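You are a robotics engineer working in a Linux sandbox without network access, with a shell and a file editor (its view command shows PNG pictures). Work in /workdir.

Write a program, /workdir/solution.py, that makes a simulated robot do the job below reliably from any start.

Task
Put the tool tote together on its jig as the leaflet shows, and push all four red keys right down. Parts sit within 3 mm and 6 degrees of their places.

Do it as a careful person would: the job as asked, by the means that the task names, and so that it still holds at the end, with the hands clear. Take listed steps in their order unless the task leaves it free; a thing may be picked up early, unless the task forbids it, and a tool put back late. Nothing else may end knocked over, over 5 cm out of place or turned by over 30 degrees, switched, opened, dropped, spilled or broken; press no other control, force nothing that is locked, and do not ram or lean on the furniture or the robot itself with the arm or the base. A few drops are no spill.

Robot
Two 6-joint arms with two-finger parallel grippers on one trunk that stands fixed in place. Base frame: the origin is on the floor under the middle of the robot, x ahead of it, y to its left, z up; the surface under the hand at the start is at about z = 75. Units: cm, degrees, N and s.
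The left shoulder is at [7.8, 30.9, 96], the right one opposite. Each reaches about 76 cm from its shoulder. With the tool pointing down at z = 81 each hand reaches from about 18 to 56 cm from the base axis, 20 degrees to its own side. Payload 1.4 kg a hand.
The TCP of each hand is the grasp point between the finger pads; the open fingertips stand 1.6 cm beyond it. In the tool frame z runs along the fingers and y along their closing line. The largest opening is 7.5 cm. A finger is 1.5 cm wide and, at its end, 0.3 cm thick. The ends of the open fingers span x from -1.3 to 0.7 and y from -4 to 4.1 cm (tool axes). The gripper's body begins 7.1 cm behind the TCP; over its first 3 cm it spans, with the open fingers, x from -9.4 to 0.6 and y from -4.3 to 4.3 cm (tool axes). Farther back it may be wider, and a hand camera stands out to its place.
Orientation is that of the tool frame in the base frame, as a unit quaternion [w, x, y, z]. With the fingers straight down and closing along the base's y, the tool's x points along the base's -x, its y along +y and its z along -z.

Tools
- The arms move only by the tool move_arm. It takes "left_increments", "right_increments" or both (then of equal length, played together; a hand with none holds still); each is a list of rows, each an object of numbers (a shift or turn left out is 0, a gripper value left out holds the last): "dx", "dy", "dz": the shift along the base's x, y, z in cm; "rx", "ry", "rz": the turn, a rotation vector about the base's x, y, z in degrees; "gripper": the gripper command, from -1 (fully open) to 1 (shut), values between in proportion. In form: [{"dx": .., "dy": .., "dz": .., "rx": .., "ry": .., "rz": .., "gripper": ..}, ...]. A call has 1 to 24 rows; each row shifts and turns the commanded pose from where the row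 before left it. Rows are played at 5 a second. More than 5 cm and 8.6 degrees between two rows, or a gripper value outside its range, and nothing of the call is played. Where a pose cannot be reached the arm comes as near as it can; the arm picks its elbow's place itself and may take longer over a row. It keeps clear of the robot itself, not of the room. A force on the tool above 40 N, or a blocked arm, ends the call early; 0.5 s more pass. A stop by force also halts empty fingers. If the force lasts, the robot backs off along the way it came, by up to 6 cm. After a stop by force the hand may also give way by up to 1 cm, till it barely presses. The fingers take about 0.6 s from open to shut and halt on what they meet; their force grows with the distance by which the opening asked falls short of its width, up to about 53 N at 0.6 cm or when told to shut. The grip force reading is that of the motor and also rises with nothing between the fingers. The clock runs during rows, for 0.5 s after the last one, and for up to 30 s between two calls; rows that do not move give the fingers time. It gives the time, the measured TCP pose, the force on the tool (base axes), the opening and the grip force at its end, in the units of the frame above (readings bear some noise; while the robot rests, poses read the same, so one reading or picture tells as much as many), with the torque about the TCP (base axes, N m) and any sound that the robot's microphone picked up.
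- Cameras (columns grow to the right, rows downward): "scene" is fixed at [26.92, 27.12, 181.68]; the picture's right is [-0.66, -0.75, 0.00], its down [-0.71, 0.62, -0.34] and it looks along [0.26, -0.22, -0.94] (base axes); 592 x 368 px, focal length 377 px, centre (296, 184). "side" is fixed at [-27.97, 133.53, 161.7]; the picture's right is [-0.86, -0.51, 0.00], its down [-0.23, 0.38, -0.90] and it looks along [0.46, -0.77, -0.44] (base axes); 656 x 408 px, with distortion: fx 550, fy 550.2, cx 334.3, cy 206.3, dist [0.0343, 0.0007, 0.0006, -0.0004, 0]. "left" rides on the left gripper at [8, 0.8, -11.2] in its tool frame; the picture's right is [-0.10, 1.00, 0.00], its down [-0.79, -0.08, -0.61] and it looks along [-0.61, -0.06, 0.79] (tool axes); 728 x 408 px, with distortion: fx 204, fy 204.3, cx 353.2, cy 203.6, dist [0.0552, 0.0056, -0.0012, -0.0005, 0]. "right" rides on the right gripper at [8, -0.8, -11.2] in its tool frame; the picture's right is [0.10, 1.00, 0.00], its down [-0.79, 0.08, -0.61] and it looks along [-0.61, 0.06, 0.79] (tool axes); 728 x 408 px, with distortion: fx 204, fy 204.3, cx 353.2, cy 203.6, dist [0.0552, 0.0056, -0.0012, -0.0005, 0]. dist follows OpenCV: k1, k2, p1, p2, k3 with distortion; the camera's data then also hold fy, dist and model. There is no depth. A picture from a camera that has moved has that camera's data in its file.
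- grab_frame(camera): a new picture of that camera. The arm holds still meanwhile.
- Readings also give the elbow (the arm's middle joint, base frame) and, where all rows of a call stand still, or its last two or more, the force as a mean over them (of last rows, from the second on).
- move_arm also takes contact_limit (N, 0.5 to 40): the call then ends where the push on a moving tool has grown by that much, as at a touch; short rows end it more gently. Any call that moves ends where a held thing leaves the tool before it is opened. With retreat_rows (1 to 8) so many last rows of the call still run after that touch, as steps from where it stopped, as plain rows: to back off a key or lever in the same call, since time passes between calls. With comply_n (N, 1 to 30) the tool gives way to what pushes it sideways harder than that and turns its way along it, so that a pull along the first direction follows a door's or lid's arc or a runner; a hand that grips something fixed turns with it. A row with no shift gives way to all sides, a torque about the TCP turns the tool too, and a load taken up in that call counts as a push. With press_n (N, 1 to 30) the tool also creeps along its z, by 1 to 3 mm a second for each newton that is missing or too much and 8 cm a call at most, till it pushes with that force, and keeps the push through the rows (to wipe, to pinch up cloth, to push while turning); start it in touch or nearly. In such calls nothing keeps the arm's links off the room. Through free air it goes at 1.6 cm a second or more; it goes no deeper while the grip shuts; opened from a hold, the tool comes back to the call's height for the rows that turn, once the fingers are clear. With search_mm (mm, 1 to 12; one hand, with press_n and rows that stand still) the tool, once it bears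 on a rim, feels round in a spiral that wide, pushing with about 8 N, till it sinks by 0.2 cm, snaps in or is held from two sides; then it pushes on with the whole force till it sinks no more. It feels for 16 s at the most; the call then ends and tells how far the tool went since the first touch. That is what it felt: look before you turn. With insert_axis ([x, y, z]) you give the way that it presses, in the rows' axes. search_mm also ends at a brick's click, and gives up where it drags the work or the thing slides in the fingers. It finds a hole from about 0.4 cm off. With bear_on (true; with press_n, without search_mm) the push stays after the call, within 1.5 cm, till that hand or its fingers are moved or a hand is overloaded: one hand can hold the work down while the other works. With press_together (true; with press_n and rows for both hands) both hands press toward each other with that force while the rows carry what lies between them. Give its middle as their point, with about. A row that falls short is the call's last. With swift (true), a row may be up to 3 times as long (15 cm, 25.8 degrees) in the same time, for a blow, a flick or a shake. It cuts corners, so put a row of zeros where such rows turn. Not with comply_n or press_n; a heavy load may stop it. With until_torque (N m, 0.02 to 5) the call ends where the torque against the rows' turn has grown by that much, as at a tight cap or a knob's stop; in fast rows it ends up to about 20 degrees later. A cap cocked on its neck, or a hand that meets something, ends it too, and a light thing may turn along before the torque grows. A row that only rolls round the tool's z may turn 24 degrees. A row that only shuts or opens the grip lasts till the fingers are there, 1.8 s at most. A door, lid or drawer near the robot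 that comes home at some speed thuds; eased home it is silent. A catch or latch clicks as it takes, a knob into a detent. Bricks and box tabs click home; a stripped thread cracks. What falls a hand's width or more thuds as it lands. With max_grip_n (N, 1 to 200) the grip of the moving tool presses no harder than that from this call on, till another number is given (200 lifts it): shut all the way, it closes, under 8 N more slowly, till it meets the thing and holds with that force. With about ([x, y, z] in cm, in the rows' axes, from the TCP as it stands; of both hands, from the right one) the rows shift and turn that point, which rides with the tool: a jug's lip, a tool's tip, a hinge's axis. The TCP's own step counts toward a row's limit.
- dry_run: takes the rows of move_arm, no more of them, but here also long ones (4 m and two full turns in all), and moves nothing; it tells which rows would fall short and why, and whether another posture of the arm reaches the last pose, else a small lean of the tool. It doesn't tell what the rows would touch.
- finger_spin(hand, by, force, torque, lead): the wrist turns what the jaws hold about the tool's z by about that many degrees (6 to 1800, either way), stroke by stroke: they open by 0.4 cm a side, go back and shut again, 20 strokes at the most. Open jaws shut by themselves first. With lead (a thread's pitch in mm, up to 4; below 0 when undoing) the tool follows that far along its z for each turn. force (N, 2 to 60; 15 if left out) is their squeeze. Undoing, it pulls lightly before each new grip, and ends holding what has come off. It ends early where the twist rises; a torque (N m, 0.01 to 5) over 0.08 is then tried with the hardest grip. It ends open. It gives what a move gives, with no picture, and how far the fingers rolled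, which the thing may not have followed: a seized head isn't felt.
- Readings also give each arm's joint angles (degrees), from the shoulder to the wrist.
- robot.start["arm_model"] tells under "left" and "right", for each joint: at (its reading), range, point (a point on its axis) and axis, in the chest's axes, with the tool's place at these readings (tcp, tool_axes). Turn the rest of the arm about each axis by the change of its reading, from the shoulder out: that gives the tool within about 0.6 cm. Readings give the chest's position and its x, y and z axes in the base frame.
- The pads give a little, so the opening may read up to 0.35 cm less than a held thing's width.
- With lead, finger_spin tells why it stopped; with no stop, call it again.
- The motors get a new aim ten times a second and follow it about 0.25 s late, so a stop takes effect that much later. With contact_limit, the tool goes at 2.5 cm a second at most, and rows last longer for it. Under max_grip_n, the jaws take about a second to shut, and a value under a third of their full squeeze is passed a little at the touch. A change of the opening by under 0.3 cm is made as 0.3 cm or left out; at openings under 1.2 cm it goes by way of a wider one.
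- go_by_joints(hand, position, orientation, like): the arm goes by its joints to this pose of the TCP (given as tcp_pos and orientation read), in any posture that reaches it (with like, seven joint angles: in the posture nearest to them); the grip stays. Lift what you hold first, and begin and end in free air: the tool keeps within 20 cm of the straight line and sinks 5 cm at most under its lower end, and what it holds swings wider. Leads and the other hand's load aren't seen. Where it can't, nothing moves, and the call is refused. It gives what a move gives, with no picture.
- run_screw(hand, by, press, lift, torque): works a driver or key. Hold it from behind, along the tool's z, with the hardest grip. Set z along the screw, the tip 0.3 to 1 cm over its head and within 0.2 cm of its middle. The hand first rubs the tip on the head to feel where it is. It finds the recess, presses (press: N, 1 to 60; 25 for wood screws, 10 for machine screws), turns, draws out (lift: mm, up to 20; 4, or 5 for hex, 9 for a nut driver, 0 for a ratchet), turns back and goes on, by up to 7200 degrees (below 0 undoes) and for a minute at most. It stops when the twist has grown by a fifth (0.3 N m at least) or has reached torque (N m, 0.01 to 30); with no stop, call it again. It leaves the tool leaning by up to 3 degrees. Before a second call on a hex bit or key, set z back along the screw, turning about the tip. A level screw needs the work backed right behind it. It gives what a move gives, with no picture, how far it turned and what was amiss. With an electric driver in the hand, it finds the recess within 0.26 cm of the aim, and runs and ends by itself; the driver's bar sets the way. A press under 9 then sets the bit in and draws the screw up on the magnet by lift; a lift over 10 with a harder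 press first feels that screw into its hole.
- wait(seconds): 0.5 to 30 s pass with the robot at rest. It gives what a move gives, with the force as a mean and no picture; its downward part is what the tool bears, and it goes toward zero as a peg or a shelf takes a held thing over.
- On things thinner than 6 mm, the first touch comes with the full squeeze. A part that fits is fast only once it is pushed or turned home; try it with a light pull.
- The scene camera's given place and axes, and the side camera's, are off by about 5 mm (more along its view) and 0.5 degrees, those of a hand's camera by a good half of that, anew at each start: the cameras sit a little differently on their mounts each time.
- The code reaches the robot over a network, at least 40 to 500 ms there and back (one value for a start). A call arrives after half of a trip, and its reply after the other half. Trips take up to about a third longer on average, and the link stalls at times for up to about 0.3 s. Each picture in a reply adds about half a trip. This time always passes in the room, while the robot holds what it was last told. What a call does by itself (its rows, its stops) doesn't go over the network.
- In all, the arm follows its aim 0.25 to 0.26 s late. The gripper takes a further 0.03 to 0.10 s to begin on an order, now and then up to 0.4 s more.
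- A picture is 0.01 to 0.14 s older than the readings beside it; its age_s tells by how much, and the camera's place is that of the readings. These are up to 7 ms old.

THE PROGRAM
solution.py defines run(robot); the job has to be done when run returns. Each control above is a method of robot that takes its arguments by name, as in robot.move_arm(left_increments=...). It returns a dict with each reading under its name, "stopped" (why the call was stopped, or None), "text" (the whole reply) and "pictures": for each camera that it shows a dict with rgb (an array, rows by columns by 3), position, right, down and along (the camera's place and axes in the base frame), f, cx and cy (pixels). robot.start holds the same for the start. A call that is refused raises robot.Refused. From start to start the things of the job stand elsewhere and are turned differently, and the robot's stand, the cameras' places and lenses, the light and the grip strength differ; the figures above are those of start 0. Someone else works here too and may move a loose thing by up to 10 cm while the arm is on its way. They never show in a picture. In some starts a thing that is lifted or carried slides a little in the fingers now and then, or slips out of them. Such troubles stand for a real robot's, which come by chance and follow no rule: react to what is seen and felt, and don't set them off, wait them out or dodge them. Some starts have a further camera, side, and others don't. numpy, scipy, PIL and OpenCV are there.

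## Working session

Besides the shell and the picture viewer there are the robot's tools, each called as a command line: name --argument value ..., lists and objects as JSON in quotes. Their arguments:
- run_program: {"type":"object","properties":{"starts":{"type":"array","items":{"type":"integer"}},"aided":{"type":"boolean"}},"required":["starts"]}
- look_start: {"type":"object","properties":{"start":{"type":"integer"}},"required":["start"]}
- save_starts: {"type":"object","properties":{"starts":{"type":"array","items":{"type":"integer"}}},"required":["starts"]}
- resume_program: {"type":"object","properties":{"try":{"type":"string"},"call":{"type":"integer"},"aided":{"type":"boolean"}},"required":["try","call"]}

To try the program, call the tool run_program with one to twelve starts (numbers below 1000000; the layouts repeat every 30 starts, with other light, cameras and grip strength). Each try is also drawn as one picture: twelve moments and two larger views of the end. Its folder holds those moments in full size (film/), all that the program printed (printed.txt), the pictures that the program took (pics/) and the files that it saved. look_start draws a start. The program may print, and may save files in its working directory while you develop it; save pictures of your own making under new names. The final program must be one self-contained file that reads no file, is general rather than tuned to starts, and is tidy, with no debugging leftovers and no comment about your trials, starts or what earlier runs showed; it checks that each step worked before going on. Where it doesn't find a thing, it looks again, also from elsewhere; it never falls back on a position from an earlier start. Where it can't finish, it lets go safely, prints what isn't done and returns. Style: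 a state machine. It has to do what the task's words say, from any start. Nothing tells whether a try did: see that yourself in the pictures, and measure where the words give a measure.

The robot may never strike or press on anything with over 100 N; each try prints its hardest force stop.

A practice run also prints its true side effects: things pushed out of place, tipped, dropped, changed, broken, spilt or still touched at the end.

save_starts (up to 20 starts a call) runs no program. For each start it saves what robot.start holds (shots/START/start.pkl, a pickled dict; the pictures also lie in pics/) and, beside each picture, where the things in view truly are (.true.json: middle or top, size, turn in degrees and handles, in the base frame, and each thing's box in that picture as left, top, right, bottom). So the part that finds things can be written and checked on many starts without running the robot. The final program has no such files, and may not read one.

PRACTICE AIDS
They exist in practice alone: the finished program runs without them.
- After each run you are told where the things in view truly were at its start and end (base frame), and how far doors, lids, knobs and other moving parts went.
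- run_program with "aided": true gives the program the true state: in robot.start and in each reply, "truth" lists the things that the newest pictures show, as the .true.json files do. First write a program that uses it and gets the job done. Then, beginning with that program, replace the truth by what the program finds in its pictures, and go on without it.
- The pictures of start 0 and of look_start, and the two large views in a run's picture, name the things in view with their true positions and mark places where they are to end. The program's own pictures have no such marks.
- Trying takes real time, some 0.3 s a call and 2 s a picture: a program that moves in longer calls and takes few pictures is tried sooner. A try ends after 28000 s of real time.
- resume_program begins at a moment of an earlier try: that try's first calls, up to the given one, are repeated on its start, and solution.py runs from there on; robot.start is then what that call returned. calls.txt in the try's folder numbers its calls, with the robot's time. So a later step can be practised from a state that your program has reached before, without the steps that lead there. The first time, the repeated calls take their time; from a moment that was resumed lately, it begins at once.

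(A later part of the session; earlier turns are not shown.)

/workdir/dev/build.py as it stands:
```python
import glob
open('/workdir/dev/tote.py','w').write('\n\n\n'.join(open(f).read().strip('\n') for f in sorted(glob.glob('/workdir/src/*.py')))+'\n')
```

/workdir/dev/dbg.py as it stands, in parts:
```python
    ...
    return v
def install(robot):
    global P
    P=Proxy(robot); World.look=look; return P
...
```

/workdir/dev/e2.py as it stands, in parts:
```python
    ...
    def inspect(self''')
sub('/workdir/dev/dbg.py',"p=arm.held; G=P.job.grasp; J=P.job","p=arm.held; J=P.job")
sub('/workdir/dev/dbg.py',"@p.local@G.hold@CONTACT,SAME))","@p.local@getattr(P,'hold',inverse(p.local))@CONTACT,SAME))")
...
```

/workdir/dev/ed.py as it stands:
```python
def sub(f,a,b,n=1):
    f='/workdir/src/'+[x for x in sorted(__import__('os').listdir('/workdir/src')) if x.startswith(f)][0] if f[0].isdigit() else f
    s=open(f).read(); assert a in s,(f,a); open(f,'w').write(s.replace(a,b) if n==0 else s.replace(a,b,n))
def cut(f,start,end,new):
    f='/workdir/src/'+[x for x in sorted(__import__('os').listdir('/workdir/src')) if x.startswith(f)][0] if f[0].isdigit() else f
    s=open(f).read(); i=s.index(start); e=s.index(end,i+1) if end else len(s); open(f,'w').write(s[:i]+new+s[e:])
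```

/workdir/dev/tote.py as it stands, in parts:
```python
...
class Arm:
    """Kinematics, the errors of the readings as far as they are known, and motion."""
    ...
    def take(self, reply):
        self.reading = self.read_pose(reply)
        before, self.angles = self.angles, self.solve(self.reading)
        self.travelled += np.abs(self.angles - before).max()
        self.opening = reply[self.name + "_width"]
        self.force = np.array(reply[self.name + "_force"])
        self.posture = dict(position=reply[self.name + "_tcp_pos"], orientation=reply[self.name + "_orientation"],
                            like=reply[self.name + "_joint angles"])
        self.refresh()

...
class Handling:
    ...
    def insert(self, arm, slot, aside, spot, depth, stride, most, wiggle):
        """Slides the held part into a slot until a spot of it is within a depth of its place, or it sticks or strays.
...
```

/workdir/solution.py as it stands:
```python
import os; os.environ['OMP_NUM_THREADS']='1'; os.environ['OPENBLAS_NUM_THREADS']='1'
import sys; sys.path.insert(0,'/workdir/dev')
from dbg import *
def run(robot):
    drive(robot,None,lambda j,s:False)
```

```bash
cd /workdir && python - <<'E'
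import sys; sys.path.insert(0,'dev')
from ed import *
sub('40','''        self.force = np.array(reply[self.name + "_force"])\n''','')
sub('dev/dbg.py',"def install(robot):","_take=Arm.take\ndef take_(s,reply): s.force=np.array(reply[s.name+'_force']); _take(s,reply)\nArm.take=take_\ndef install(robot):")
E
python dev/build.py && python - <<'E'
import ast,re,collections
s=open('dev/tote.py').read(); t=ast.parse(s)
names=collections.Counter(re.findall(r'[A-Za-z_][A-Za-z_0-9]*',s))
defs=[n.name for n in ast.walk(t) if isinstance(n,(ast.FunctionDef,ast.ClassDef))]
assigned=[n.id for n in ast.walk(t) if isinstance(n,ast.Name) and isinstance(n.ctx,ast.Store)]
attrs_st={n.attr for n in ast.walk(t) if isinstance(n,ast.Attribute) and isinstance(n.ctx,ast.Store)}
attrs_ld={n.attr for n in ast.walk(t) if isinstance(n,ast.Attribute) and isinstance(n.ctx,ast.Load)}
print('unused defs',[d for d in defs if names[d]<2]); print('unused names',{a for a in assigned if names[a]<2}); print('attrs never read',attrs_st-attrs_ld)
print('max line',max(map(len,s.split('\n'))),len(s.split('\n')))
print([l for l in s.split('\n') if 'open(' in l or 'print(' in l])
E
cat src/50_world.py | head -300
```

```text
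unused defs ['run', 'fit_end', 'fit_key', 'fit_side', 'fit_divider', 'fit_handle']
unused names set()
attrs never read set()
max line 138 2380
['            print(f"{self.slot.label}, {state.__name__}: {trouble}")', '        print("Not done: " + ", ".join(undone) if undone else "The tote is together, with all four keys down.")']

# ---------------------------------------------------------------- what is known about the scene

# Pixels by which a whole straight edge may seem to lie off its place.
LINE_ERROR = 0.3
# Below this share of agreeing edges a picture is not believed.
POOR_FIT = 0.3


def climb(score, start, doubt, rounds=5, count=240):
    """The best-scoring pose near the start, by drawing ever narrower samples."""
    random, middle = np.random.default_rng(0), np.zeros(6)
    for _ in range(rounds):
        drawn = random.multivariate_normal(middle, doubt, count)
        best = drawn[np.argsort(-score(start @ twist(drawn)))[:count // 12]]
        middle, doubt = best.mean(0), 0.8 * np.cov(best.T) + 0.1 * doubt
    return start @ twist(middle)


def tone_agreement(view, points, tones, cameras):
    """Correlation of the points' own tones with the picture, for each pose of the camera."""
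    seen = sample(view.tone, view.project(points, cameras)) * TONE_WEIGHTS
    seen, tones = seen - seen.mean(-2, keepdims=True), (tones - tones.mean(0)) * TONE_WEIGHTS
    return (seen * tones).sum((-1, -2)) / (np.linalg.norm(seen, axis=(-1, -2)) * np.linalg.norm(tones) + 1e-9)


class Body:
    """A thing with a pose: fixed, lying loose, or riding in the hand that holds it.

    Its guide is the slot that it was last pushed into, until it has been seen to sit there."""

    def __init__(self, name, shape, place=None):
        self.name, self.shape, self.known = name, shape, place is not None
        self.local = self.last_rest = place if self.known else np.eye(4)
        self.holder = self.block = self.slot = self.guide = None

    @property
    def pose(self):
        return self.holder.pose @ self.local if self.holder else self.local

    @property
    def solid(self):
        return self.shape, self.pose


class World:
    """The bodies and the arms, with one covariance over all that is unknown about them."""

    def __init__(self, fixed, parts):
        self.fixed, self.parts, self.arms = fixed, parts, []
        self.finger, self.carriage, self.palm = finger_shape(), carriage_shape(), palm_shape()
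        self.wrist, self.limb = wrist_shape(), limb_shape()
        self.table = Shape([box(-23, 19, -50, 50, -3, -BOARD_THICKNESS)], "pine", 50)
        for k, part in enumerate(parts):
            part.block = np.arange(6 * k, 6 * k + 6)
        self.cov = np.diag(np.r_[np.tile(spread(0.01, 0.05), len(parts)), Arm.DOUBT, Arm.DOUBT] ** 2)

    @property
    def bodies(self):
        return self.fixed + [part for part in self.parts if part.known]

    def find_jig(self, view):
        """The pose of the robot's base frame from a fixed camera, and how well the jig matches there."""
        solids = [body.solid for body in self.bodies] + [(self.table, np.eye(4))]
        above = np.array(list(itertools.product(np.arange(-22.3, 19, 1.5), np.arange(-49.3, 50, 1.5), [30])))
        reach, which, _ = cast(solids, above, np.tile(-Z, (len(above), 1)))
        points, tones = above - np.outer(reach, Z), np.array([TONES[shape.material] for shape, _ in solids])[which]

        def score(jigs):
            return np.concatenate([tone_agreement(view, points, tones, inverse(batch) @ view.pose)
                                   for batch in np.array_split(jigs, len(jigs) // 200 + 1)])

        guesses = np.array([shift(x, y, TABLE_HEIGHT + BOARD_THICKNESS) @ spin("z", angle * DEG) for x, y, angle
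                            in itertools.product(range(34, 70, 3), range(-27, 28, 3), range(-24, 25, 8))])
        jig = climb(score, guesses[score(guesses).argmax()], np.diag(spread((2, 2, 0), (0, 0, 4)) ** 2))
        return inverse(jig), score(jig[None])[0]

    def link(self, body):
        out = body.holder.link(len(self.cov)) if body.holder else np.zeros((6, len(self.cov)))
        if body.block is not None:
            out[:, body.block] = adjoint(body.pose)
        return out

    def loosen(self, parts, sigmas, frame=None):
        """Allows for an unseen motion of the parts, all as one, in the axes of a frame."""
        frame = shift(parts[0].pose[:3, 3]) if frame is None else frame
        effect = np.zeros((len(self.cov), 6))
        for part in parts:
            effect[part.block] = adjoint(inverse(part.pose) @ frame) * sigmas
        self.cov = self.cov + effect @ effect.T

    def assume(self, part, place, sigmas, frame=None, holder=None):
        """Forgets what was known of a part and starts from a new guess."""
        part.holder, part.known = holder, True
        part.local = inverse(holder.pose) @ place if holder else place
        self.cov = self.cov.copy()
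        self.cov[part.block], self.cov[:, part.block] = 0, 0
        self.loosen([part], sigmas, frame)

    def relabel(self, part, turn):
        """Describes a part by a turn that leaves it the same."""
        change = np.eye(len(self.cov))
        change[np.ix_(part.block, part.block)] = adjoint(inverse(turn))
        part.local, self.cov = part.local @ turn, change @ self.cov @ change.T

    def doubt(self, part):
        """Standard deviations of a part's pose, in its own axes."""
        link = adjoint(inverse(part.pose)) @ self.link(part)
        return np.sqrt(np.diag(link @ self.cov @ link.T))

    def age(self, arm):
        """An arm's passing errors change as it moves."""
        keep = np.exp(-arm.travelled / (15 * DEG) - min(arm.travelled / DEG, 0.1))
        block, arm.travelled = arm.block[-6:], 0.0
        scale = np.ones(len(self.cov))
        scale[block] = keep
        self.cov = self.cov * scale * scale[:, None]
        self.cov[block, block] += (1 - keep ** 2) * (0.15 * DEG) ** 2
        arm.errors = arm.errors * np.array([1, 1, 1, keep])[:, None]
        arm.refresh()

    def save(self):
        return self.cov, [dict(vars(thing)) for thing in self.parts + self.arms]

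    def restore(self, saved):
        self.cov = saved[0]
        for thing, state in zip(self.parts + self.arms, saved[1]):
            vars(thing).update(state)

    def correct(self, step):
        for arm in self.arms:
            arm.correct(step)
        for part in self.parts:
            part.local = part.local @ twist(step[part.block])

    def hand_solids(self, arm, tool=None, opening=None):
        tool, half = arm.pose if tool is None else tool, shift(0, (opening or arm.opening) / 2, 0)
        jaws = (tool @ half, tool @ np.diag([1, -1, 1, 1]) @ half)
        return [*itertools.product((self.finger, self.carriage), jaws), (self.palm, tool)]

    def arm_solids(self, arm, tool=None):
        """The whole of an arm, roughly, as it stands in the way of the other one."""
        tool = arm.pose if tool is None else tool
        limbs = arm.base @ arm.chain(arm.angles_for(tool))[1:3]
        return self.hand_solids(arm, tool) + [(self.wrist, tool)] + [(self.limb, limb) for limb in limbs]

    def solids(self, arm, without=None):
        return [body.solid for body in self.bodies if body is not without] + self.hand_solids(arm) + self.arm_solids(arm.other)

    def absorb(self, arm, view, fingers=False):
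        """Moves the estimate until the model's edges lie on the picture's, and notes the share that do."""
        bodies, size = self.bodies, len(self.cov)
        camera = arm.link(size, camera=True)
        links = np.array([self.link(body) for body in bodies] + [arm.link(size)] * 2) - camera
        doubts = links @ self.cov @ links.transpose(0, 2, 1)
        moved, view.pose = np.zeros(size), arm.camera
        blind = view.blind_spot(self.hand_solids(arm)[2 * fingers:])
        blind = np.maximum(blind, np.minimum(view.blind_spot(self.arm_solids(arm.other)[:2]), 1))
        for scale in (8, 4, 2, 1.2, 0.7):
            solids = self.solids(arm)
            which, index, points, pixels, normals = view.edges(solids, range(len(bodies) + 2 * fingers))
            local = np.array([solids[i][0].points[k] for i, k in zip(which, index)])
            lines = np.unique([(i, solids[i][0].lines[k]) for i, k in zip(which, index)], axis=0, return_inverse=True)[1]
            gradient = view.gradient(points, normals)
            slopes = np.c_[gradient, np.cross(points, gradient)]
            doubt = np.sqrt(np.einsum("ni,nij,nj->n", slopes, doubts[which], slopes))
            if scale > 1.2 and (doubt > scale / 2).sum() < 10:
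                continue
            width = np.clip(1.5 * doubt, min(scale, 1), scale)
            offsets, strengths, plain = view.find_edges(solids, pixels, normals, int(3 * scale + 1), blind)
            trust = np.minimum(strengths / 0.35, 1) * np.sqrt(strengths / (strengths[:, :1] + 1e-6))
            for _ in range(4):
                frames = np.array([frame for _, frame in self.solids(arm)])[which]
                now = view.project(carry(frames, local[:, None])[:, 0])
                gaps = offsets - ((now - pixels) * normals).sum(1)[:, None]
                weights = trust / (1 + (gaps / width[:, None]) ** 2) ** 2
                pick = np.arange(len(gaps)), weights.argmax(1)
                gap, weight = gaps[pick], weights[pick] / (1.5 * width) ** 2
                weight /= 1 + LINE_ERROR ** 2 * np.bincount(lines, weight)[lines]
                information, pull = np.zeros((size, size)), np.zeros(size)
                for i in np.unique(which):
                    own = which == i
                    weighted = slopes[own].T * weight[own]
                    information += links[i].T @ (weighted @ slopes[own]) @ links[i]
                    pull += links[i].T @ (weighted @ gap[own])
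                system = np.eye(size) + self.cov @ information
                step = np.linalg.solve(system, self.cov @ pull - moved)
                self.correct(step)
                moved, view.pose = moved + step, arm.camera
        self.cov = np.linalg.solve(system, self.cov)
        self.cov = (self.cov + self.cov.T) / 2
        agrees = (np.abs(gap) < 1) & (strengths[pick] > 0.1)
        votes = plain * np.minimum(6 / np.bincount(lines)[lines], 1)
        view.fit = agrees[plain].mean()
        view.shares = {body: np.average(agrees, weights=votes * (which == i))
                       for i, body in enumerate(bodies) if votes[which == i].sum() > 8}

    def align(self, arm, view):
        """Brings a camera that is far off near enough for its edges to be matched."""
        view.pose = arm.camera
        solids = self.solids(arm) + [(self.table, np.eye(4))]
        rays = view.rays(view.grid(9).reshape(-1, 2))
        reach, which, _ = cast(solids, view.pose[:3, 3], rays)
        tones = np.array([TONES[shape.material] for shape, _ in solids])[which]
        use = (which >= 0) & (tones[:, 2] > TONES["black"][2])
        points = view.pose[:3, 3] + rays[use] * reach[use, None]
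        link = adjoint(inverse(view.pose)) @ arm.link(len(self.cov), camera=True)
        doubt = link @ self.cov @ link.T
        found = climb(lambda cameras: tone_agreement(view, points, tones[use], cameras), view.pose,
                      doubt + np.diag(spread(0.3, 1) ** 2), rounds=7)
        step = apart(inverse(view.pose) @ found, np.eye(4))
        self.correct(self.cov @ link.T @ np.linalg.solve(doubt, step))

    def look(self, arm, fingers=False):
        """Takes a picture with the arm's camera and learns from it."""
        for each in self.arms:
            self.age(each)
        view = View(arm.robot.grab_frame(camera=arm.name)["pictures"][arm.name])
        before, enough = self.save(), POOR_FIT
        if fingers:
            self.align(arm, view)
        self.absorb(arm, view, fingers)
        if view.fit < POOR_FIT and not fingers:
            self.restore(before)
            self.cov = self.cov + np.diag(np.isin(np.arange(len(self.cov)), arm.block[-6:]) * DEG ** 2)
            self.align(arm, view)
            self.absorb(arm, view)
            enough = 2 * POOR_FIT
        if view.fit < enough:
            self.restore(before)
            view.pose, view.fit, view.shares = arm.camera, 0.0, {}
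        self.balance(arm, view)
        return view

    def recapture(self, arm, view, part, sigmas, frame, guesses):
        """Where a part's edges agree badly, tries whether it has moved by more than was allowed for."""
        before, shares = self.save(), view.shares
        pixels, outcomes = view.project(carry(part.pose, part.shape.outline)), [(max(shares[part] + 0.17, 0.45), before, shares)]
        for guess in (part.pose, *guesses):
            part.local = part.local @ inverse(part.pose) @ guess
            self.loosen([part], sigmas, frame)
            self.absorb(arm, view)
            if np.linalg.norm(view.project(carry(part.pose, part.shape.outline)) - pixels, axis=1).max() > 1.5:
                outcomes.append((view.shares.get(part, 0), self.save(), view.shares))
            self.restore(before)
        _, best, view.shares = max(outcomes, key=lambda outcome: outcome[0])
        self.restore(best)
        view.pose = arm.camera
        return best is not before

    def balance(self, arm, view):
        """Takes the camera's colour cast from the blue of the board."""
        pixels = view.grid(16).reshape(-1, 2)
        on_board = (cast(self.solids(arm), view.pose[:3, 3], view.rays(pixels))[1] == 0) & (sample(view.glare, pixels) == 0)
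        if on_board.sum() > 40:
            arm.tint = np.median(sample(view.tone, pixels[on_board]), axis=0)[:2] - TONES["blue"][:2]
        view.tint = arm.tint

    def is_gone(self, arm, view, part):
        """Whether much of a part's place shows in a picture, with neither its colour nor its edges."""
        outline = view.project(carry(part.pose, part.shape.outline))
        low, high = np.clip([outline.min(0), outline.max(0)], 3, view.size - 4)
        pixels = np.stack(np.meshgrid(*np.linspace(low, high, 45).T), -1).reshape(-1, 2)
        rays = view.rays(pixels)
        reach = cast([part.solid], view.pose[:3, 3], rays)[0]
        whole = cv2.erode(np.isfinite(reach).reshape(45, 45).astype(np.uint8), np.ones((3, 3))).ravel() > 0
        alike = sample(view.looks_like(part.shape.material).astype(np.float32), pixels)
        hidden = cv2.dilate(view.blind_spot(self.hand_solids(arm)), np.ones((7, 7))) + view.glare
        inner = whole & (reach < cast(self.solids(arm, part), view.pose[:3, 3], rays)[0])
        inner &= (alike > 0.5) | (sample(hidden, pixels) == 0)
        shows = inner.mean() * np.prod(high - low) > 40 and inner.sum() * view.contains(outline).mean() > 0.4 * whole.sum()
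        return shows and view.fit >= POOR_FIT and alike[inner].mean() < 0.3 and view.shares.get(part, 0) < 0.5

    def gaps(self, points, ignore=(), enough=3.0, more=()):
        """The gap from each point to the bodies that no hand holds, and to further solids."""
        flat = points.reshape(-1, 3)
        gaps = np.full(len(flat), float(enough))
        for shape, frame in [body.solid for body in self.bodies if not body.holder and body not in ignore] + [*more]:
            hull = carry(frame, np.array(list(itertools.product(*zip(shape.low, shape.high)))))
            near = np.flatnonzero(flat[:, 2] < hull[:, 2].max() + enough)
            near = near[((flat[near] > hull.min(0) - enough) & (flat[near] < hull.max(0) + enough)).all(1)]
            if len(near):
                gaps[near] = np.minimum(gaps[near], shape.distance(carry(inverse(frame), flat[near])))
        return gaps.reshape(points.shape[:-1])
```

```bash
cd /workdir && python dev/build.py && cp dev/tote.py solution.py && cp dev/tote.py final_v3.py && md5sum solution.py && python -c "import solution" && rm -rf __pycache__ && cat > dev/score.py <<'E'
import re,sys,numpy as np
B={**{k:(51.5,-12) for k in (6,15)},**{k:(51.5,-7) for k in (0,8,14,24)},**{k:(51.5,3) for k in (3,12,22,27)},**{k:(46.5,-2) for k in (1,5,7,11,16,23,28,29)}}
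P={'tote end':[(0,10.7,83.4),(0,-10.7,83.4)],'tote side':[(5,0,82.4),(-5,0,82.4)],'tote divider':[(0,3.5,82.3),(0,-3.5,82.3)],'tote handle':[(0,0,88.3)],'tenon key':[(0,y,z) for y in (12.1,-12.1) for z in (79.7,88.9)],'tote bottom':[(0,0,78.7)]}
for l in sys.stdin:
    n,rest=l.split(':',1); b=np.array([*B.get(int(n)%30,(51.5,-2)),0]); out=[]
    for name,p in re.findall(r'(tote \w+|tenon key) middle \[([^\]]*)\]',rest):
        if name in P: out.append((min(np.linalg.norm(np.array(eval(p))-b-q) for q in P[name]),name))
    print(n,len(out),'worst %.2f %s'%max(out))
E
sync
```

```text
4b0ef1d07affcfc34b89be0c136aa2f6  solution.py
```

run_program --starts '[213,216,218,225,200,201,202,203,204,205]'

```text
start 213: the program ran to its end; ended at 1528 s after 868 calls; force stops 0; side effects: none; picture: runs/081_start213/film.png
truly, at the start (base frame, cm): tote end middle [56.5, -19.2, 83.4], turned -90.0 degrees; tote handle middle [50.5, 44.0, 76.9], turned 0.0 degrees; tote end middle [56.5, 25.2, 83.4], turned 90.0 degrees; tenon key middle [49.2, 36.4, 76.8], turned -32.0 degrees; tote side middle [51.5, -27.0, 78.6], turned 0.0 degrees; tenon key middle [33.7, 32.0, 76.8], turned 166.0 degrees; tote side middle [51.5, -33.0, 78.6], turned 180.0 degrees; tenon key middle [31.3, 26.8, 76.8], turned 0.0 degrees; tote divider middle [56.5, 32.0, 78.5], turned 0.0 degrees; tenon key middle [41.4, 13.9, 76.8], turned -65.0 degrees; tote divider middle [56.5, 37.5, 78.5], turned 0.0 degrees; tote bottom middle [51.5, 3.0, 78.7], turned -90.0 degrees; tool tote jig board middle [49.0, 3.0, 77.2], turned -90.0 degrees
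truly, at the end (base frame, cm): tote end middle [51.5, -7.8, 83.4], turned -90.0 degrees; tote handle middle [51.6, 2.9, 88.3], turned -90.0 degrees; tote end middle [51.6, 13.7, 83.4], turned 90.0 degrees; tenon key middle [51.6, 15.1, 88.9], turned -90.0 degrees; tote side middle [46.6, 2.9, 82.4], turned 90.0 degrees; tenon key middle [51.6, -9.2, 88.9], turned 90.0 degrees; tote side middle [56.6, 2.9, 82.4], turned -90.0 degrees; tenon key middle [51.5, -9.3, 79.7], turned 90.0 degrees; tote divider middle [51.6, -0.7, 82.3], turned 0.0 degrees; tenon key middle [51.6, 15.1, 79.7], turned -90.0 degrees; tote divider middle [51.6, 6.3, 82.3], turned 0.0 degrees
left divider, fit_divider: the divider does not go in
The tote is together, with all four keys down.

start 216: the program ran to its end; ended at 1482 s after 794 calls; force stops 0; side effects: none; picture: runs/081_start216/film.png
truly, at the start (base frame, cm): tote end middle [56.5, -34.2, 83.4], turned -90.0 degrees; tote handle middle [52.8, 34.2, 76.9], turned 151.0 degrees; tote end middle [56.5, 10.2, 83.4], turned 90.0 degrees; tenon key middle [35.6, 23.9, 76.8], turned 58.0 degrees; tote side middle [51.5, -42.0, 78.6], turned 0.0 degrees; tenon key middle [41.5, 16.9, 78.9], turned -90.0 degrees; tote side middle [51.5, -48.0, 78.6], turned 180.0 degrees; tenon key middle [37.7, 13.6, 76.8], turned -139.0 degrees; tote divider middle [56.5, 17.0, 78.5], turned 0.0 degrees; tenon key middle [33.4, -2.3, 76.8], turned -117.0 degrees; tote divider middle [56.5, 22.5, 78.5], turned 0.0 degrees; tote bottom middle [51.5, -12.0, 78.7], turned -90.0 degrees; tool tote jig board middle [49.0, -12.0, 77.2], turned -90.0 degrees
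truly, at the end (base frame, cm): tote end middle [51.4, -22.8, 83.4], turned -90.0 degrees; tote handle middle [51.5, -12.1, 88.3], turned 90.0 degrees; tote end middle [51.5, -1.3, 83.4], turned 90.0 degrees; tenon key middle [51.5, 0.2, 79.7], turned -90.0 degrees; tote side middle [46.5, -12.0, 82.4], turned 90.0 degrees; tenon key middle [51.4, 0.1, 88.9], turned -90.0 degrees; tote side middle [56.5, -12.0, 82.4], turned -90.0 degrees; tenon key middle [51.5, -24.2, 88.9], turned 90.0 degrees; tote divider middle [51.5, -15.5, 82.3], turned 0.0 degrees; tenon key middle [51.4, -24.3, 79.7], turned 90.0 degrees; tote divider middle [51.5, -8.5, 82.3], turned 0.0 degrees
The tote is together, with all four keys down.

start 218: the program ran to its end; ended at 1495 s after 813 calls; force stops 0; side effects: none; picture: runs/081_start218/film.png
truly, at the start (base frame, cm): tote end middle [56.5, -29.2, 83.4], turned -90.0 degrees; tote handle middle [45.1, 37.2, 76.9], turned -176.0 degrees; tote end middle [56.5, 15.2, 83.4], turned 90.0 degrees; tenon key middle [45.7, 24.7, 76.8], turned 108.0 degrees; tote side middle [51.5, -37.0, 78.6], turned 0.0 degrees; tenon key middle [54.8, 18.8, 76.8], turned -29.0 degrees; tote side middle [51.5, -43.0, 78.6], turned 180.0 degrees; tenon key middle [47.6, 15.7, 76.8], turned 15.0 degrees; tote divider middle [56.5, 22.0, 78.5], turned 0.0 degrees; tenon key middle [36.5, 9.5, 76.8], turned -88.0 degrees; tote divider middle [56.5, 27.5, 78.5], turned 0.0 degrees
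truly, at the end (base frame, cm): tote end middle [51.3, -17.7, 83.4], turned -91.0 degrees; tote handle middle [51.5, -6.9, 88.3], turned 90.0 degrees; tote end middle [51.5, 3.8, 83.4], turned 90.0 degrees; tenon key middle [51.5, 5.3, 88.9], turned -90.0 degrees; tote side middle [46.5, -6.9, 82.4], turned 90.0 degrees; tenon key middle [51.4, -19.0, 88.9], turned 90.0 degrees; tote side middle [56.5, -7.0, 82.4], turned -91.0 degrees; tenon key middle [51.4, -19.2, 79.7], turned 89.0 degrees; tote divider middle [51.5, -10.5, 82.3], turned -1.0 degrees; tenon key middle [51.6, 5.2, 79.7], turned -90.0 degrees; tote divider middle [51.5, -3.5, 82.3], turned -1.0 degrees
The tote is together, with all four keys down.

start 225: the program ran to its end; ended at 1074 s after 784 calls; force stops 0; side effects: none; picture: runs/081_start225/film.png
truly, at the start (base frame, cm): tote end middle [56.5, -34.2, 83.4], turned -90.0 degrees; tote handle middle [43.0, 32.5, 76.9], turned 155.0 degrees; tote end middle [56.5, 10.2, 83.4], turned 90.0 degrees; tenon key middle [48.4, 22.2, 76.8], turned 166.0 degrees; tote side middle [51.5, -42.0, 78.6], turned 0.0 degrees; tenon key middle [37.7, 18.3, 76.8], turned 69.0 degrees; tote side middle [51.5, -48.0, 78.6], turned 180.0 degrees; tenon key middle [33.1, 16.4, 76.8], turned 6.0 degrees; tote divider middle [56.5, 17.0, 78.5], turned 0.0 degrees; tenon key middle [34.2, 2.1, 76.8], turned -35.0 degrees; tote divider middle [56.5, 22.5, 78.5], turned 0.0 degrees; tote bottom middle [51.5, -12.0, 78.7], turned -90.0 degrees; tool tote jig board middle [49.0, -12.0, 77.2], turned -90.0 degrees
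truly, at the end (base frame, cm): tote end middle [51.6, -22.9, 83.4], turned -90.0 degrees; tote handle middle [51.5, -12.0, 88.3], turned 90.0 degrees; tote end middle [51.4, -1.3, 83.4], turned 90.0 degrees; tenon key middle [51.6, -24.3, 79.7], turned 90.0 degrees; tote side middle [46.5, -12.1, 82.4], turned 90.0 degrees; tenon key middle [51.6, -24.2, 88.9], turned 90.0 degrees; tote side middle [56.5, -12.1, 82.4], turned -90.0 degrees; tenon key middle [51.4, 0.2, 88.9], turned -90.0 degrees; tote divider middle [51.6, -15.6, 82.3], turned 0.0 degrees; tenon key middle [51.4, 0.2, 79.7], turned -90.0 degrees; tote divider middle [51.4, -8.6, 82.3], turned 0.0 degrees
The tote is together, with all four keys down.

start 200: the program ran to its end; ended at 1227 s after 916 calls; force stops 0; side effects: none; picture: runs/081_start200/film.png
truly, at the start (base frame, cm): tote end middle [56.5, -24.2, 83.4], turned -90.0 degrees; tote handle middle [46.7, 44.9, 76.8], turned 22.0 degrees; tote end middle [56.5, 20.2, 83.4], turned 90.0 degrees; tenon key middle [49.1, 32.8, 76.8], turned 116.0 degrees; tote side middle [51.5, -32.0, 78.6], turned 0.0 degrees; tenon key middle [45.2, 29.5, 76.8], turned 56.0 degrees; tote side middle [51.5, -38.0, 78.6], turned -180.0 degrees; tenon key middle [51.5, 23.7, 76.8], turned 144.0 degrees; tote divider middle [56.5, 27.0, 78.5], turned 0.0 degrees; tenon key middle [45.7, 18.4, 76.8], turned 20.0 degrees; tote divider middle [56.5, 32.5, 78.5], turned 0.0 degrees; tote bottom middle [51.5, -2.0, 78.7], turned -90.0 degrees; tool tote jig board middle [49.0, -2.0, 77.2], turned -90.0 degrees
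truly, at the end (base frame, cm): tote end middle [51.4, -12.7, 83.4], turned -90.0 degrees; tote handle middle [51.4, -2.0, 88.3], turned -90.0 degrees; tote end middle [51.5, 8.8, 83.4], turned 90.0 degrees; tenon key middle [51.4, -14.2, 79.7], turned 90.0 degrees; tote side middle [46.4, -1.9, 82.4], turned 90.0 degrees; tenon key middle [51.4, -14.1, 88.9], turned 90.0 degrees; tote side middle [56.4, -1.9, 82.4], turned -90.0 degrees; tenon key middle [51.5, 10.3, 79.7], turned -90.0 degrees; tote divider middle [51.4, -5.4, 82.3], turned 0.0 degrees; tenon key middle [51.4, 10.3, 88.9], turned -90.0 degrees; tote divider middle [51.4, 1.6, 82.3], turned 0.0 degrees
right key of the bottom, fetch: the key is no longer where it was
The tote is together, with all four keys down.

start 201: the program ran to its end; ended at 1365 s after 826 calls; force stops 0; side effects: none; picture: runs/081_start201/film.png
truly, at the start (base frame, cm): tote end middle [56.5, -24.2, 83.4], turned -90.0 degrees; tote handle middle [36.7, 38.8, 76.9], turned 86.0 degrees; tote end middle [56.5, 20.2, 83.4], turned 90.0 degrees; tenon key middle [47.6, 41.3, 76.8], turned 172.0 degrees; tote side middle [51.5, -32.0, 78.6], turned 0.0 degrees; tenon key middle [44.6, 32.1, 76.8], turned -100.0 degrees; tote side middle [51.5, -38.0, 78.6], turned 180.0 degrees; tenon key middle [45.6, 24.7, 76.8], turned 54.0 degrees; tote divider middle [56.5, 27.0, 78.5], turned 0.0 degrees; tenon key middle [37.3, 20.1, 76.8], turned 39.0 degrees; tote divider middle [56.5, 32.5, 78.5], turned 0.0 degrees; tote bottom middle [51.5, -2.0, 78.7], turned -90.0 degrees; tool tote jig board middle [49.0, -2.0, 77.2], turned -90.0 degrees
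truly, at the end (base frame, cm): tote end middle [51.5, -12.8, 83.4], turned -90.0 degrees; tote handle middle [51.5, -2.1, 88.3], turned -90.0 degrees; tote end middle [51.5, 8.7, 83.4], turned 90.0 degrees; tenon key middle [51.5, -14.3, 79.7], turned 90.0 degrees; tote side middle [46.5, -2.0, 82.4], turned 90.0 degrees; tenon key middle [51.5, -14.2, 88.9], turned 90.0 degrees; tote side middle [56.5, -2.0, 82.4], turned -90.0 degrees; tenon key middle [51.5, 10.1, 88.9], turned -90.0 degrees; tote divider middle [51.5, -5.5, 82.3], turned 0.0 degrees; tenon key middle [51.5, 10.1, 79.7], turned -90.0 degrees; tote divider middle [51.5, 1.5, 82.3], turned 0.0 degrees
The tote is together, with all four keys down.

start 202: the program ran to its end; ended at 1445 s after 883 calls; force stops 0; side effects: none; picture: runs/081_start202/film.png
truly, at the start (base frame, cm): tote end middle [56.5, -19.2, 83.4], turned -90.0 degrees; tote handle middle [50.5, 44.0, 76.9], turned 0.0 degrees; tote end middle [56.5, 25.2, 83.4], turned 90.0 degrees; tenon key middle [33.9, 35.5, 76.8], turned 2.0 degrees; tote side middle [51.5, -27.0, 78.6], turned 0.0 degrees; tenon key middle [46.1, 32.3, 76.8], turned -87.0 degrees; tote side middle [51.5, -33.0, 78.6], turned 180.0 degrees; tenon key middle [37.8, 24.8, 76.8], turned 108.0 degrees; tote divider middle [56.5, 32.0, 78.5], turned 0.0 degrees; tenon key middle [32.3, 22.7, 76.8], turned 178.0 degrees; tote divider middle [56.5, 37.5, 78.5], turned 0.0 degrees; tote bottom middle [51.5, 3.0, 78.7], turned -90.0 degrees; tool tote jig board middle [49.0, 3.0, 77.2], turned -90.0 degrees
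truly, at the end (base frame, cm): tote end middle [51.5, -7.8, 83.4], turned -90.0 degrees; tote handle middle [51.5, 2.9, 88.3], turned -90.0 degrees; tote end middle [51.5, 13.8, 83.4], turned 90.0 degrees; tenon key middle [51.5, -9.2, 79.7], turned 90.0 degrees; tote side middle [46.5, 3.1, 82.4], turned 90.0 degrees; tenon key middle [51.6, 15.1, 88.9], turned -90.0 degrees; tote side middle [56.5, 3.1, 82.4], turned -90.0 degrees; tenon key middle [51.5, -9.2, 88.9], turned 91.0 degrees; tote divider middle [51.5, -0.5, 82.3], turned 0.0 degrees; tenon key middle [51.5, 15.3, 79.7], turned -90.0 degrees; tote divider middle [51.4, 6.6, 82.3], turned 0.0 degrees
right key of the handle, fetch: the fingers did not close on the key
The tote is together, with all four keys down.

start 203: the program ran to its end; ended at 1377 s after 915 calls; force stops 0; side effects: none; picture: runs/081_start203/film.png
truly, at the start (base frame, cm): tote end middle [51.5, -24.2, 83.4], turned -90.0 degrees; tote handle middle [45.5, 39.0, 76.9], turned 0.0 degrees; tote end middle [51.5, 20.2, 83.4], turned 90.0 degrees; tenon key middle [36.2, 34.9, 76.8], turned -1.0 degrees; tote side middle [46.5, -32.0, 78.6], turned 0.0 degrees; tenon key middle [26.9, 29.6, 76.8], turned 20.0 degrees; tote side middle [46.5, -38.0, 78.6], turned -180.0 degrees; tenon key middle [26.8, 20.0, 76.8], turned 178.0 degrees; tote divider middle [51.5, 27.0, 78.5], turned 0.0 degrees; tenon key middle [41.8, 19.8, 77.2], turned -92.0 degrees; tote divider middle [51.5, 32.5, 78.5], turned 0.0 degrees; tote bottom middle [46.5, -2.0, 78.7], turned -90.0 degrees; tool tote jig board middle [44.0, -2.0, 77.2], turned -90.0 degrees
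truly, at the end (base frame, cm): tote end middle [46.3, -12.8, 83.4], turned -91.0 degrees; tote handle middle [46.5, -2.0, 88.3], turned -91.0 degrees; tote end middle [46.6, 8.8, 83.4], turned 89.0 degrees; tenon key middle [46.3, -14.2, 88.9], turned 90.0 degrees; tote side middle [41.5, -1.9, 82.4], turned 89.0 degrees; tenon key middle [46.6, 10.2, 88.9], turned -91.0 degrees; tote side middle [51.5, -2.0, 82.4], turned -91.0 degrees; tenon key middle [46.3, -14.2, 79.7], turned 89.0 degrees; tote divider middle [46.5, -5.5, 82.3], turned -1.0 degrees; tenon key middle [46.6, 10.2, 79.7], turned -91.0 degrees; tote divider middle [46.6, 1.5, 82.3], turned -1.0 degrees
left divider, fit_divider: the divider does not go in
The tote is together, with all four keys down.

start 204: the program ran to its end; ended at 1477 s after 890 calls; force stops 0; side effects: none; picture: runs/081_start204/film.png
truly, at the start (base frame, cm): tote end middle [56.5, -29.2, 83.4], turned -90.0 degrees; tote handle middle [43.6, 37.4, 76.9], turned -175.0 degrees; tote end middle [56.5, 15.2, 83.4], turned 90.0 degrees; tenon key middle [38.3, 27.4, 76.8], turned -110.0 degrees; tote side middle [51.5, -37.0, 78.6], turned 0.0 degrees; tenon key middle [45.4, 20.7, 76.8], turned 1.0 degrees; tote side middle [51.5, -43.0, 78.6], turned -180.0 degrees; tenon key middle [46.0, 16.5, 76.8], turned -90.0 degrees; tote divider middle [56.5, 22.0, 78.5], turned 0.0 degrees; tenon key middle [41.5, 8.0, 76.8], turned -31.0 degrees; tote divider middle [56.5, 27.5, 78.5], turned 0.0 degrees; tote bottom middle [51.5, -7.0, 78.7], turned -90.0 degrees; tool tote jig board middle [49.0, -7.0, 77.2], turned -90.0 degrees
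truly, at the end (base frame, cm): tote end middle [51.4, -17.8, 83.4], turned -90.0 degrees; tote handle middle [51.4, -7.0, 88.3], turned 90.0 degrees; tote end middle [51.5, 3.8, 83.4], turned 90.0 degrees; tenon key middle [51.5, 5.2, 88.9], turned -90.0 degrees; tote side middle [46.5, -7.0, 82.4], turned 90.0 degrees; tenon key middle [51.4, -19.3, 79.7], turned 90.0 degrees; tote side middle [56.4, -7.0, 82.4], turned -90.0 degrees; tenon key middle [51.5, 5.2, 79.7], turned -90.0 degrees; tote divider middle [51.5, -10.5, 82.3], turned 0.0 degrees; tenon key middle [51.4, -19.1, 88.9], turned 90.0 degrees; tote divider middle [51.5, -3.5, 82.3], turned 0.0 degrees
The tote is together, with all four keys down.

start 205: the program ran to its end; ended at 1354 s after 914 calls; force stops 0; side effects: none; picture: runs/081_start205/film.png
truly, at the start (base frame, cm): tote end middle [56.5, -24.2, 83.4], turned -90.0 degrees; tote handle middle [50.9, 45.1, 76.7], turned 12.0 degrees; tote end middle [56.5, 20.2, 83.4], turned 90.0 degrees; tenon key middle [46.6, 32.9, 76.8], turned -67.0 degrees; tote side middle [51.5, -32.0, 78.6], turned 0.0 degrees; tenon key middle [38.1, 26.1, 76.8], turned -81.0 degrees; tote side middle [51.5, -38.0, 78.6], turned -180.0 degrees; tenon key middle [47.9, 24.0, 76.8], turned 144.0 degrees; tote divider middle [56.5, 27.0, 78.5], turned 0.0 degrees; tenon key middle [49.0, 15.8, 76.8], turned 78.0 degrees; tote divider middle [56.5, 32.5, 78.5], turned 0.0 degrees; tote bottom middle [51.5, -2.0, 78.7], turned -90.0 degrees; tool tote jig board middle [49.0, -2.0, 77.2], turned -90.0 degrees
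truly, at the end (base frame, cm): tote end middle [51.5, -12.7, 83.4], turned -90.0 degrees; tote handle middle [51.5, -2.0, 88.3], turned -90.0 degrees; tote end middle [51.5, 8.8, 83.4], turned 90.0 degrees; tenon key middle [51.5, 10.2, 88.9], turned -90.0 degrees; tote side middle [46.5, -1.9, 82.4], turned 90.0 degrees; tenon key middle [51.5, -14.0, 88.9], turned 89.0 degrees; tote side middle [56.5, -1.9, 82.4], turned -90.0 degrees; tenon key middle [51.5, -14.2, 79.7], turned 90.0 degrees; tote divider middle [51.5, -5.4, 82.3], turned 0.0 degrees; tenon key middle [51.5, 10.3, 79.7], turned -90.0 degrees; tote divider middle [51.5, 1.6, 82.3], turned 0.0 degrees
The tote is together, with all four keys down.
```

View /workdir/runs/081_start225/film.png

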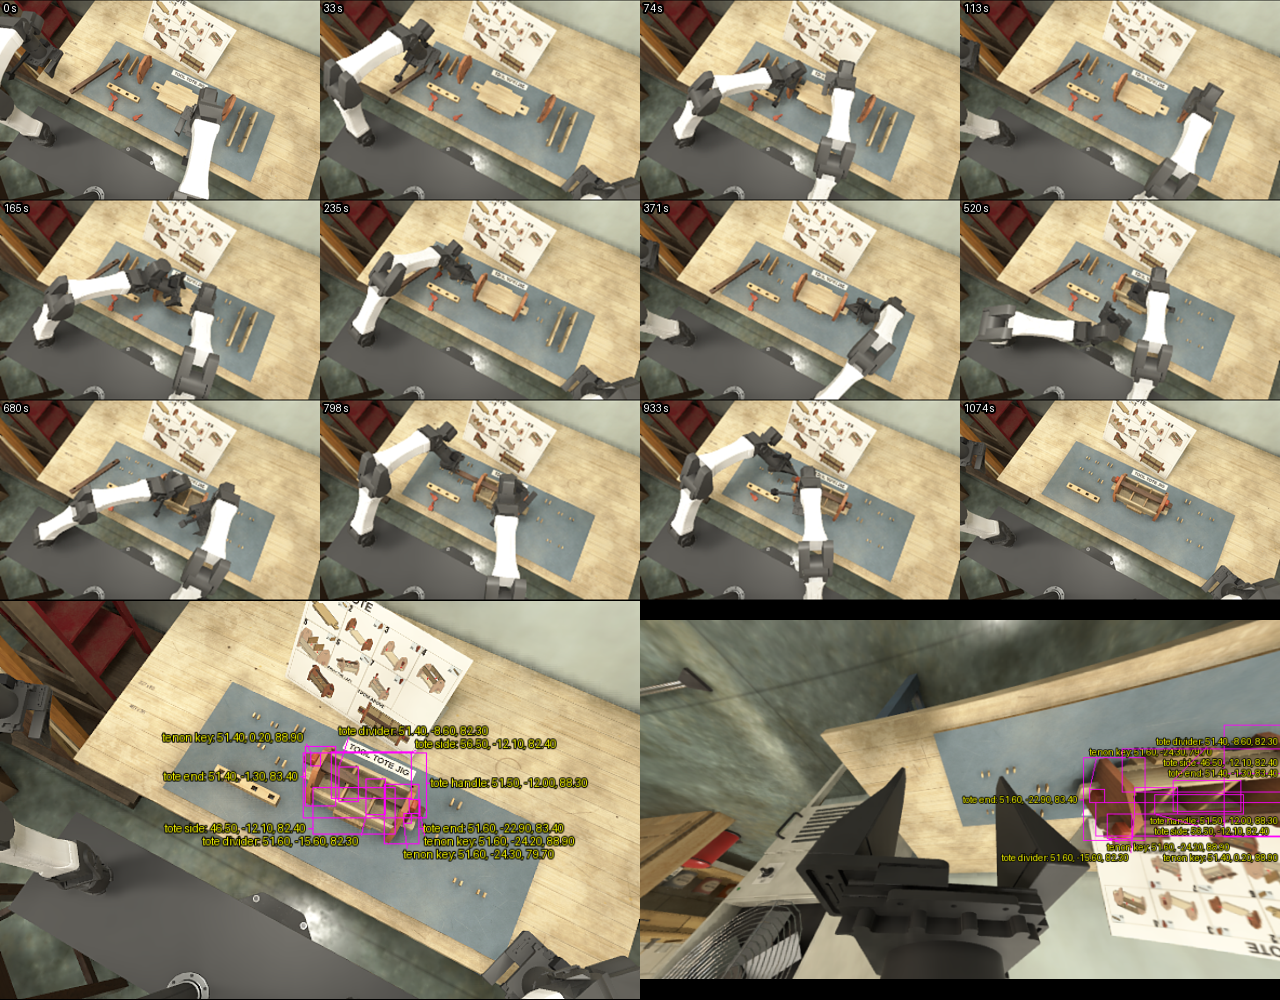

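```bash
cd /workdir && sync; ls runs/081_start225 runs/081_start225/film
```

```text
runs/081_start225:
calls.txt
film
film.png
pics
printed.txt
solution.py

runs/081_start225/film:
00_0s.png
01_33s.png
02_74s.png
03_113s.png
04_165s.png
05_235s.png
06_371s.png
07_520s.png
08_680s.png
09_798s.png
10_933s.png
11_1074s.png
```

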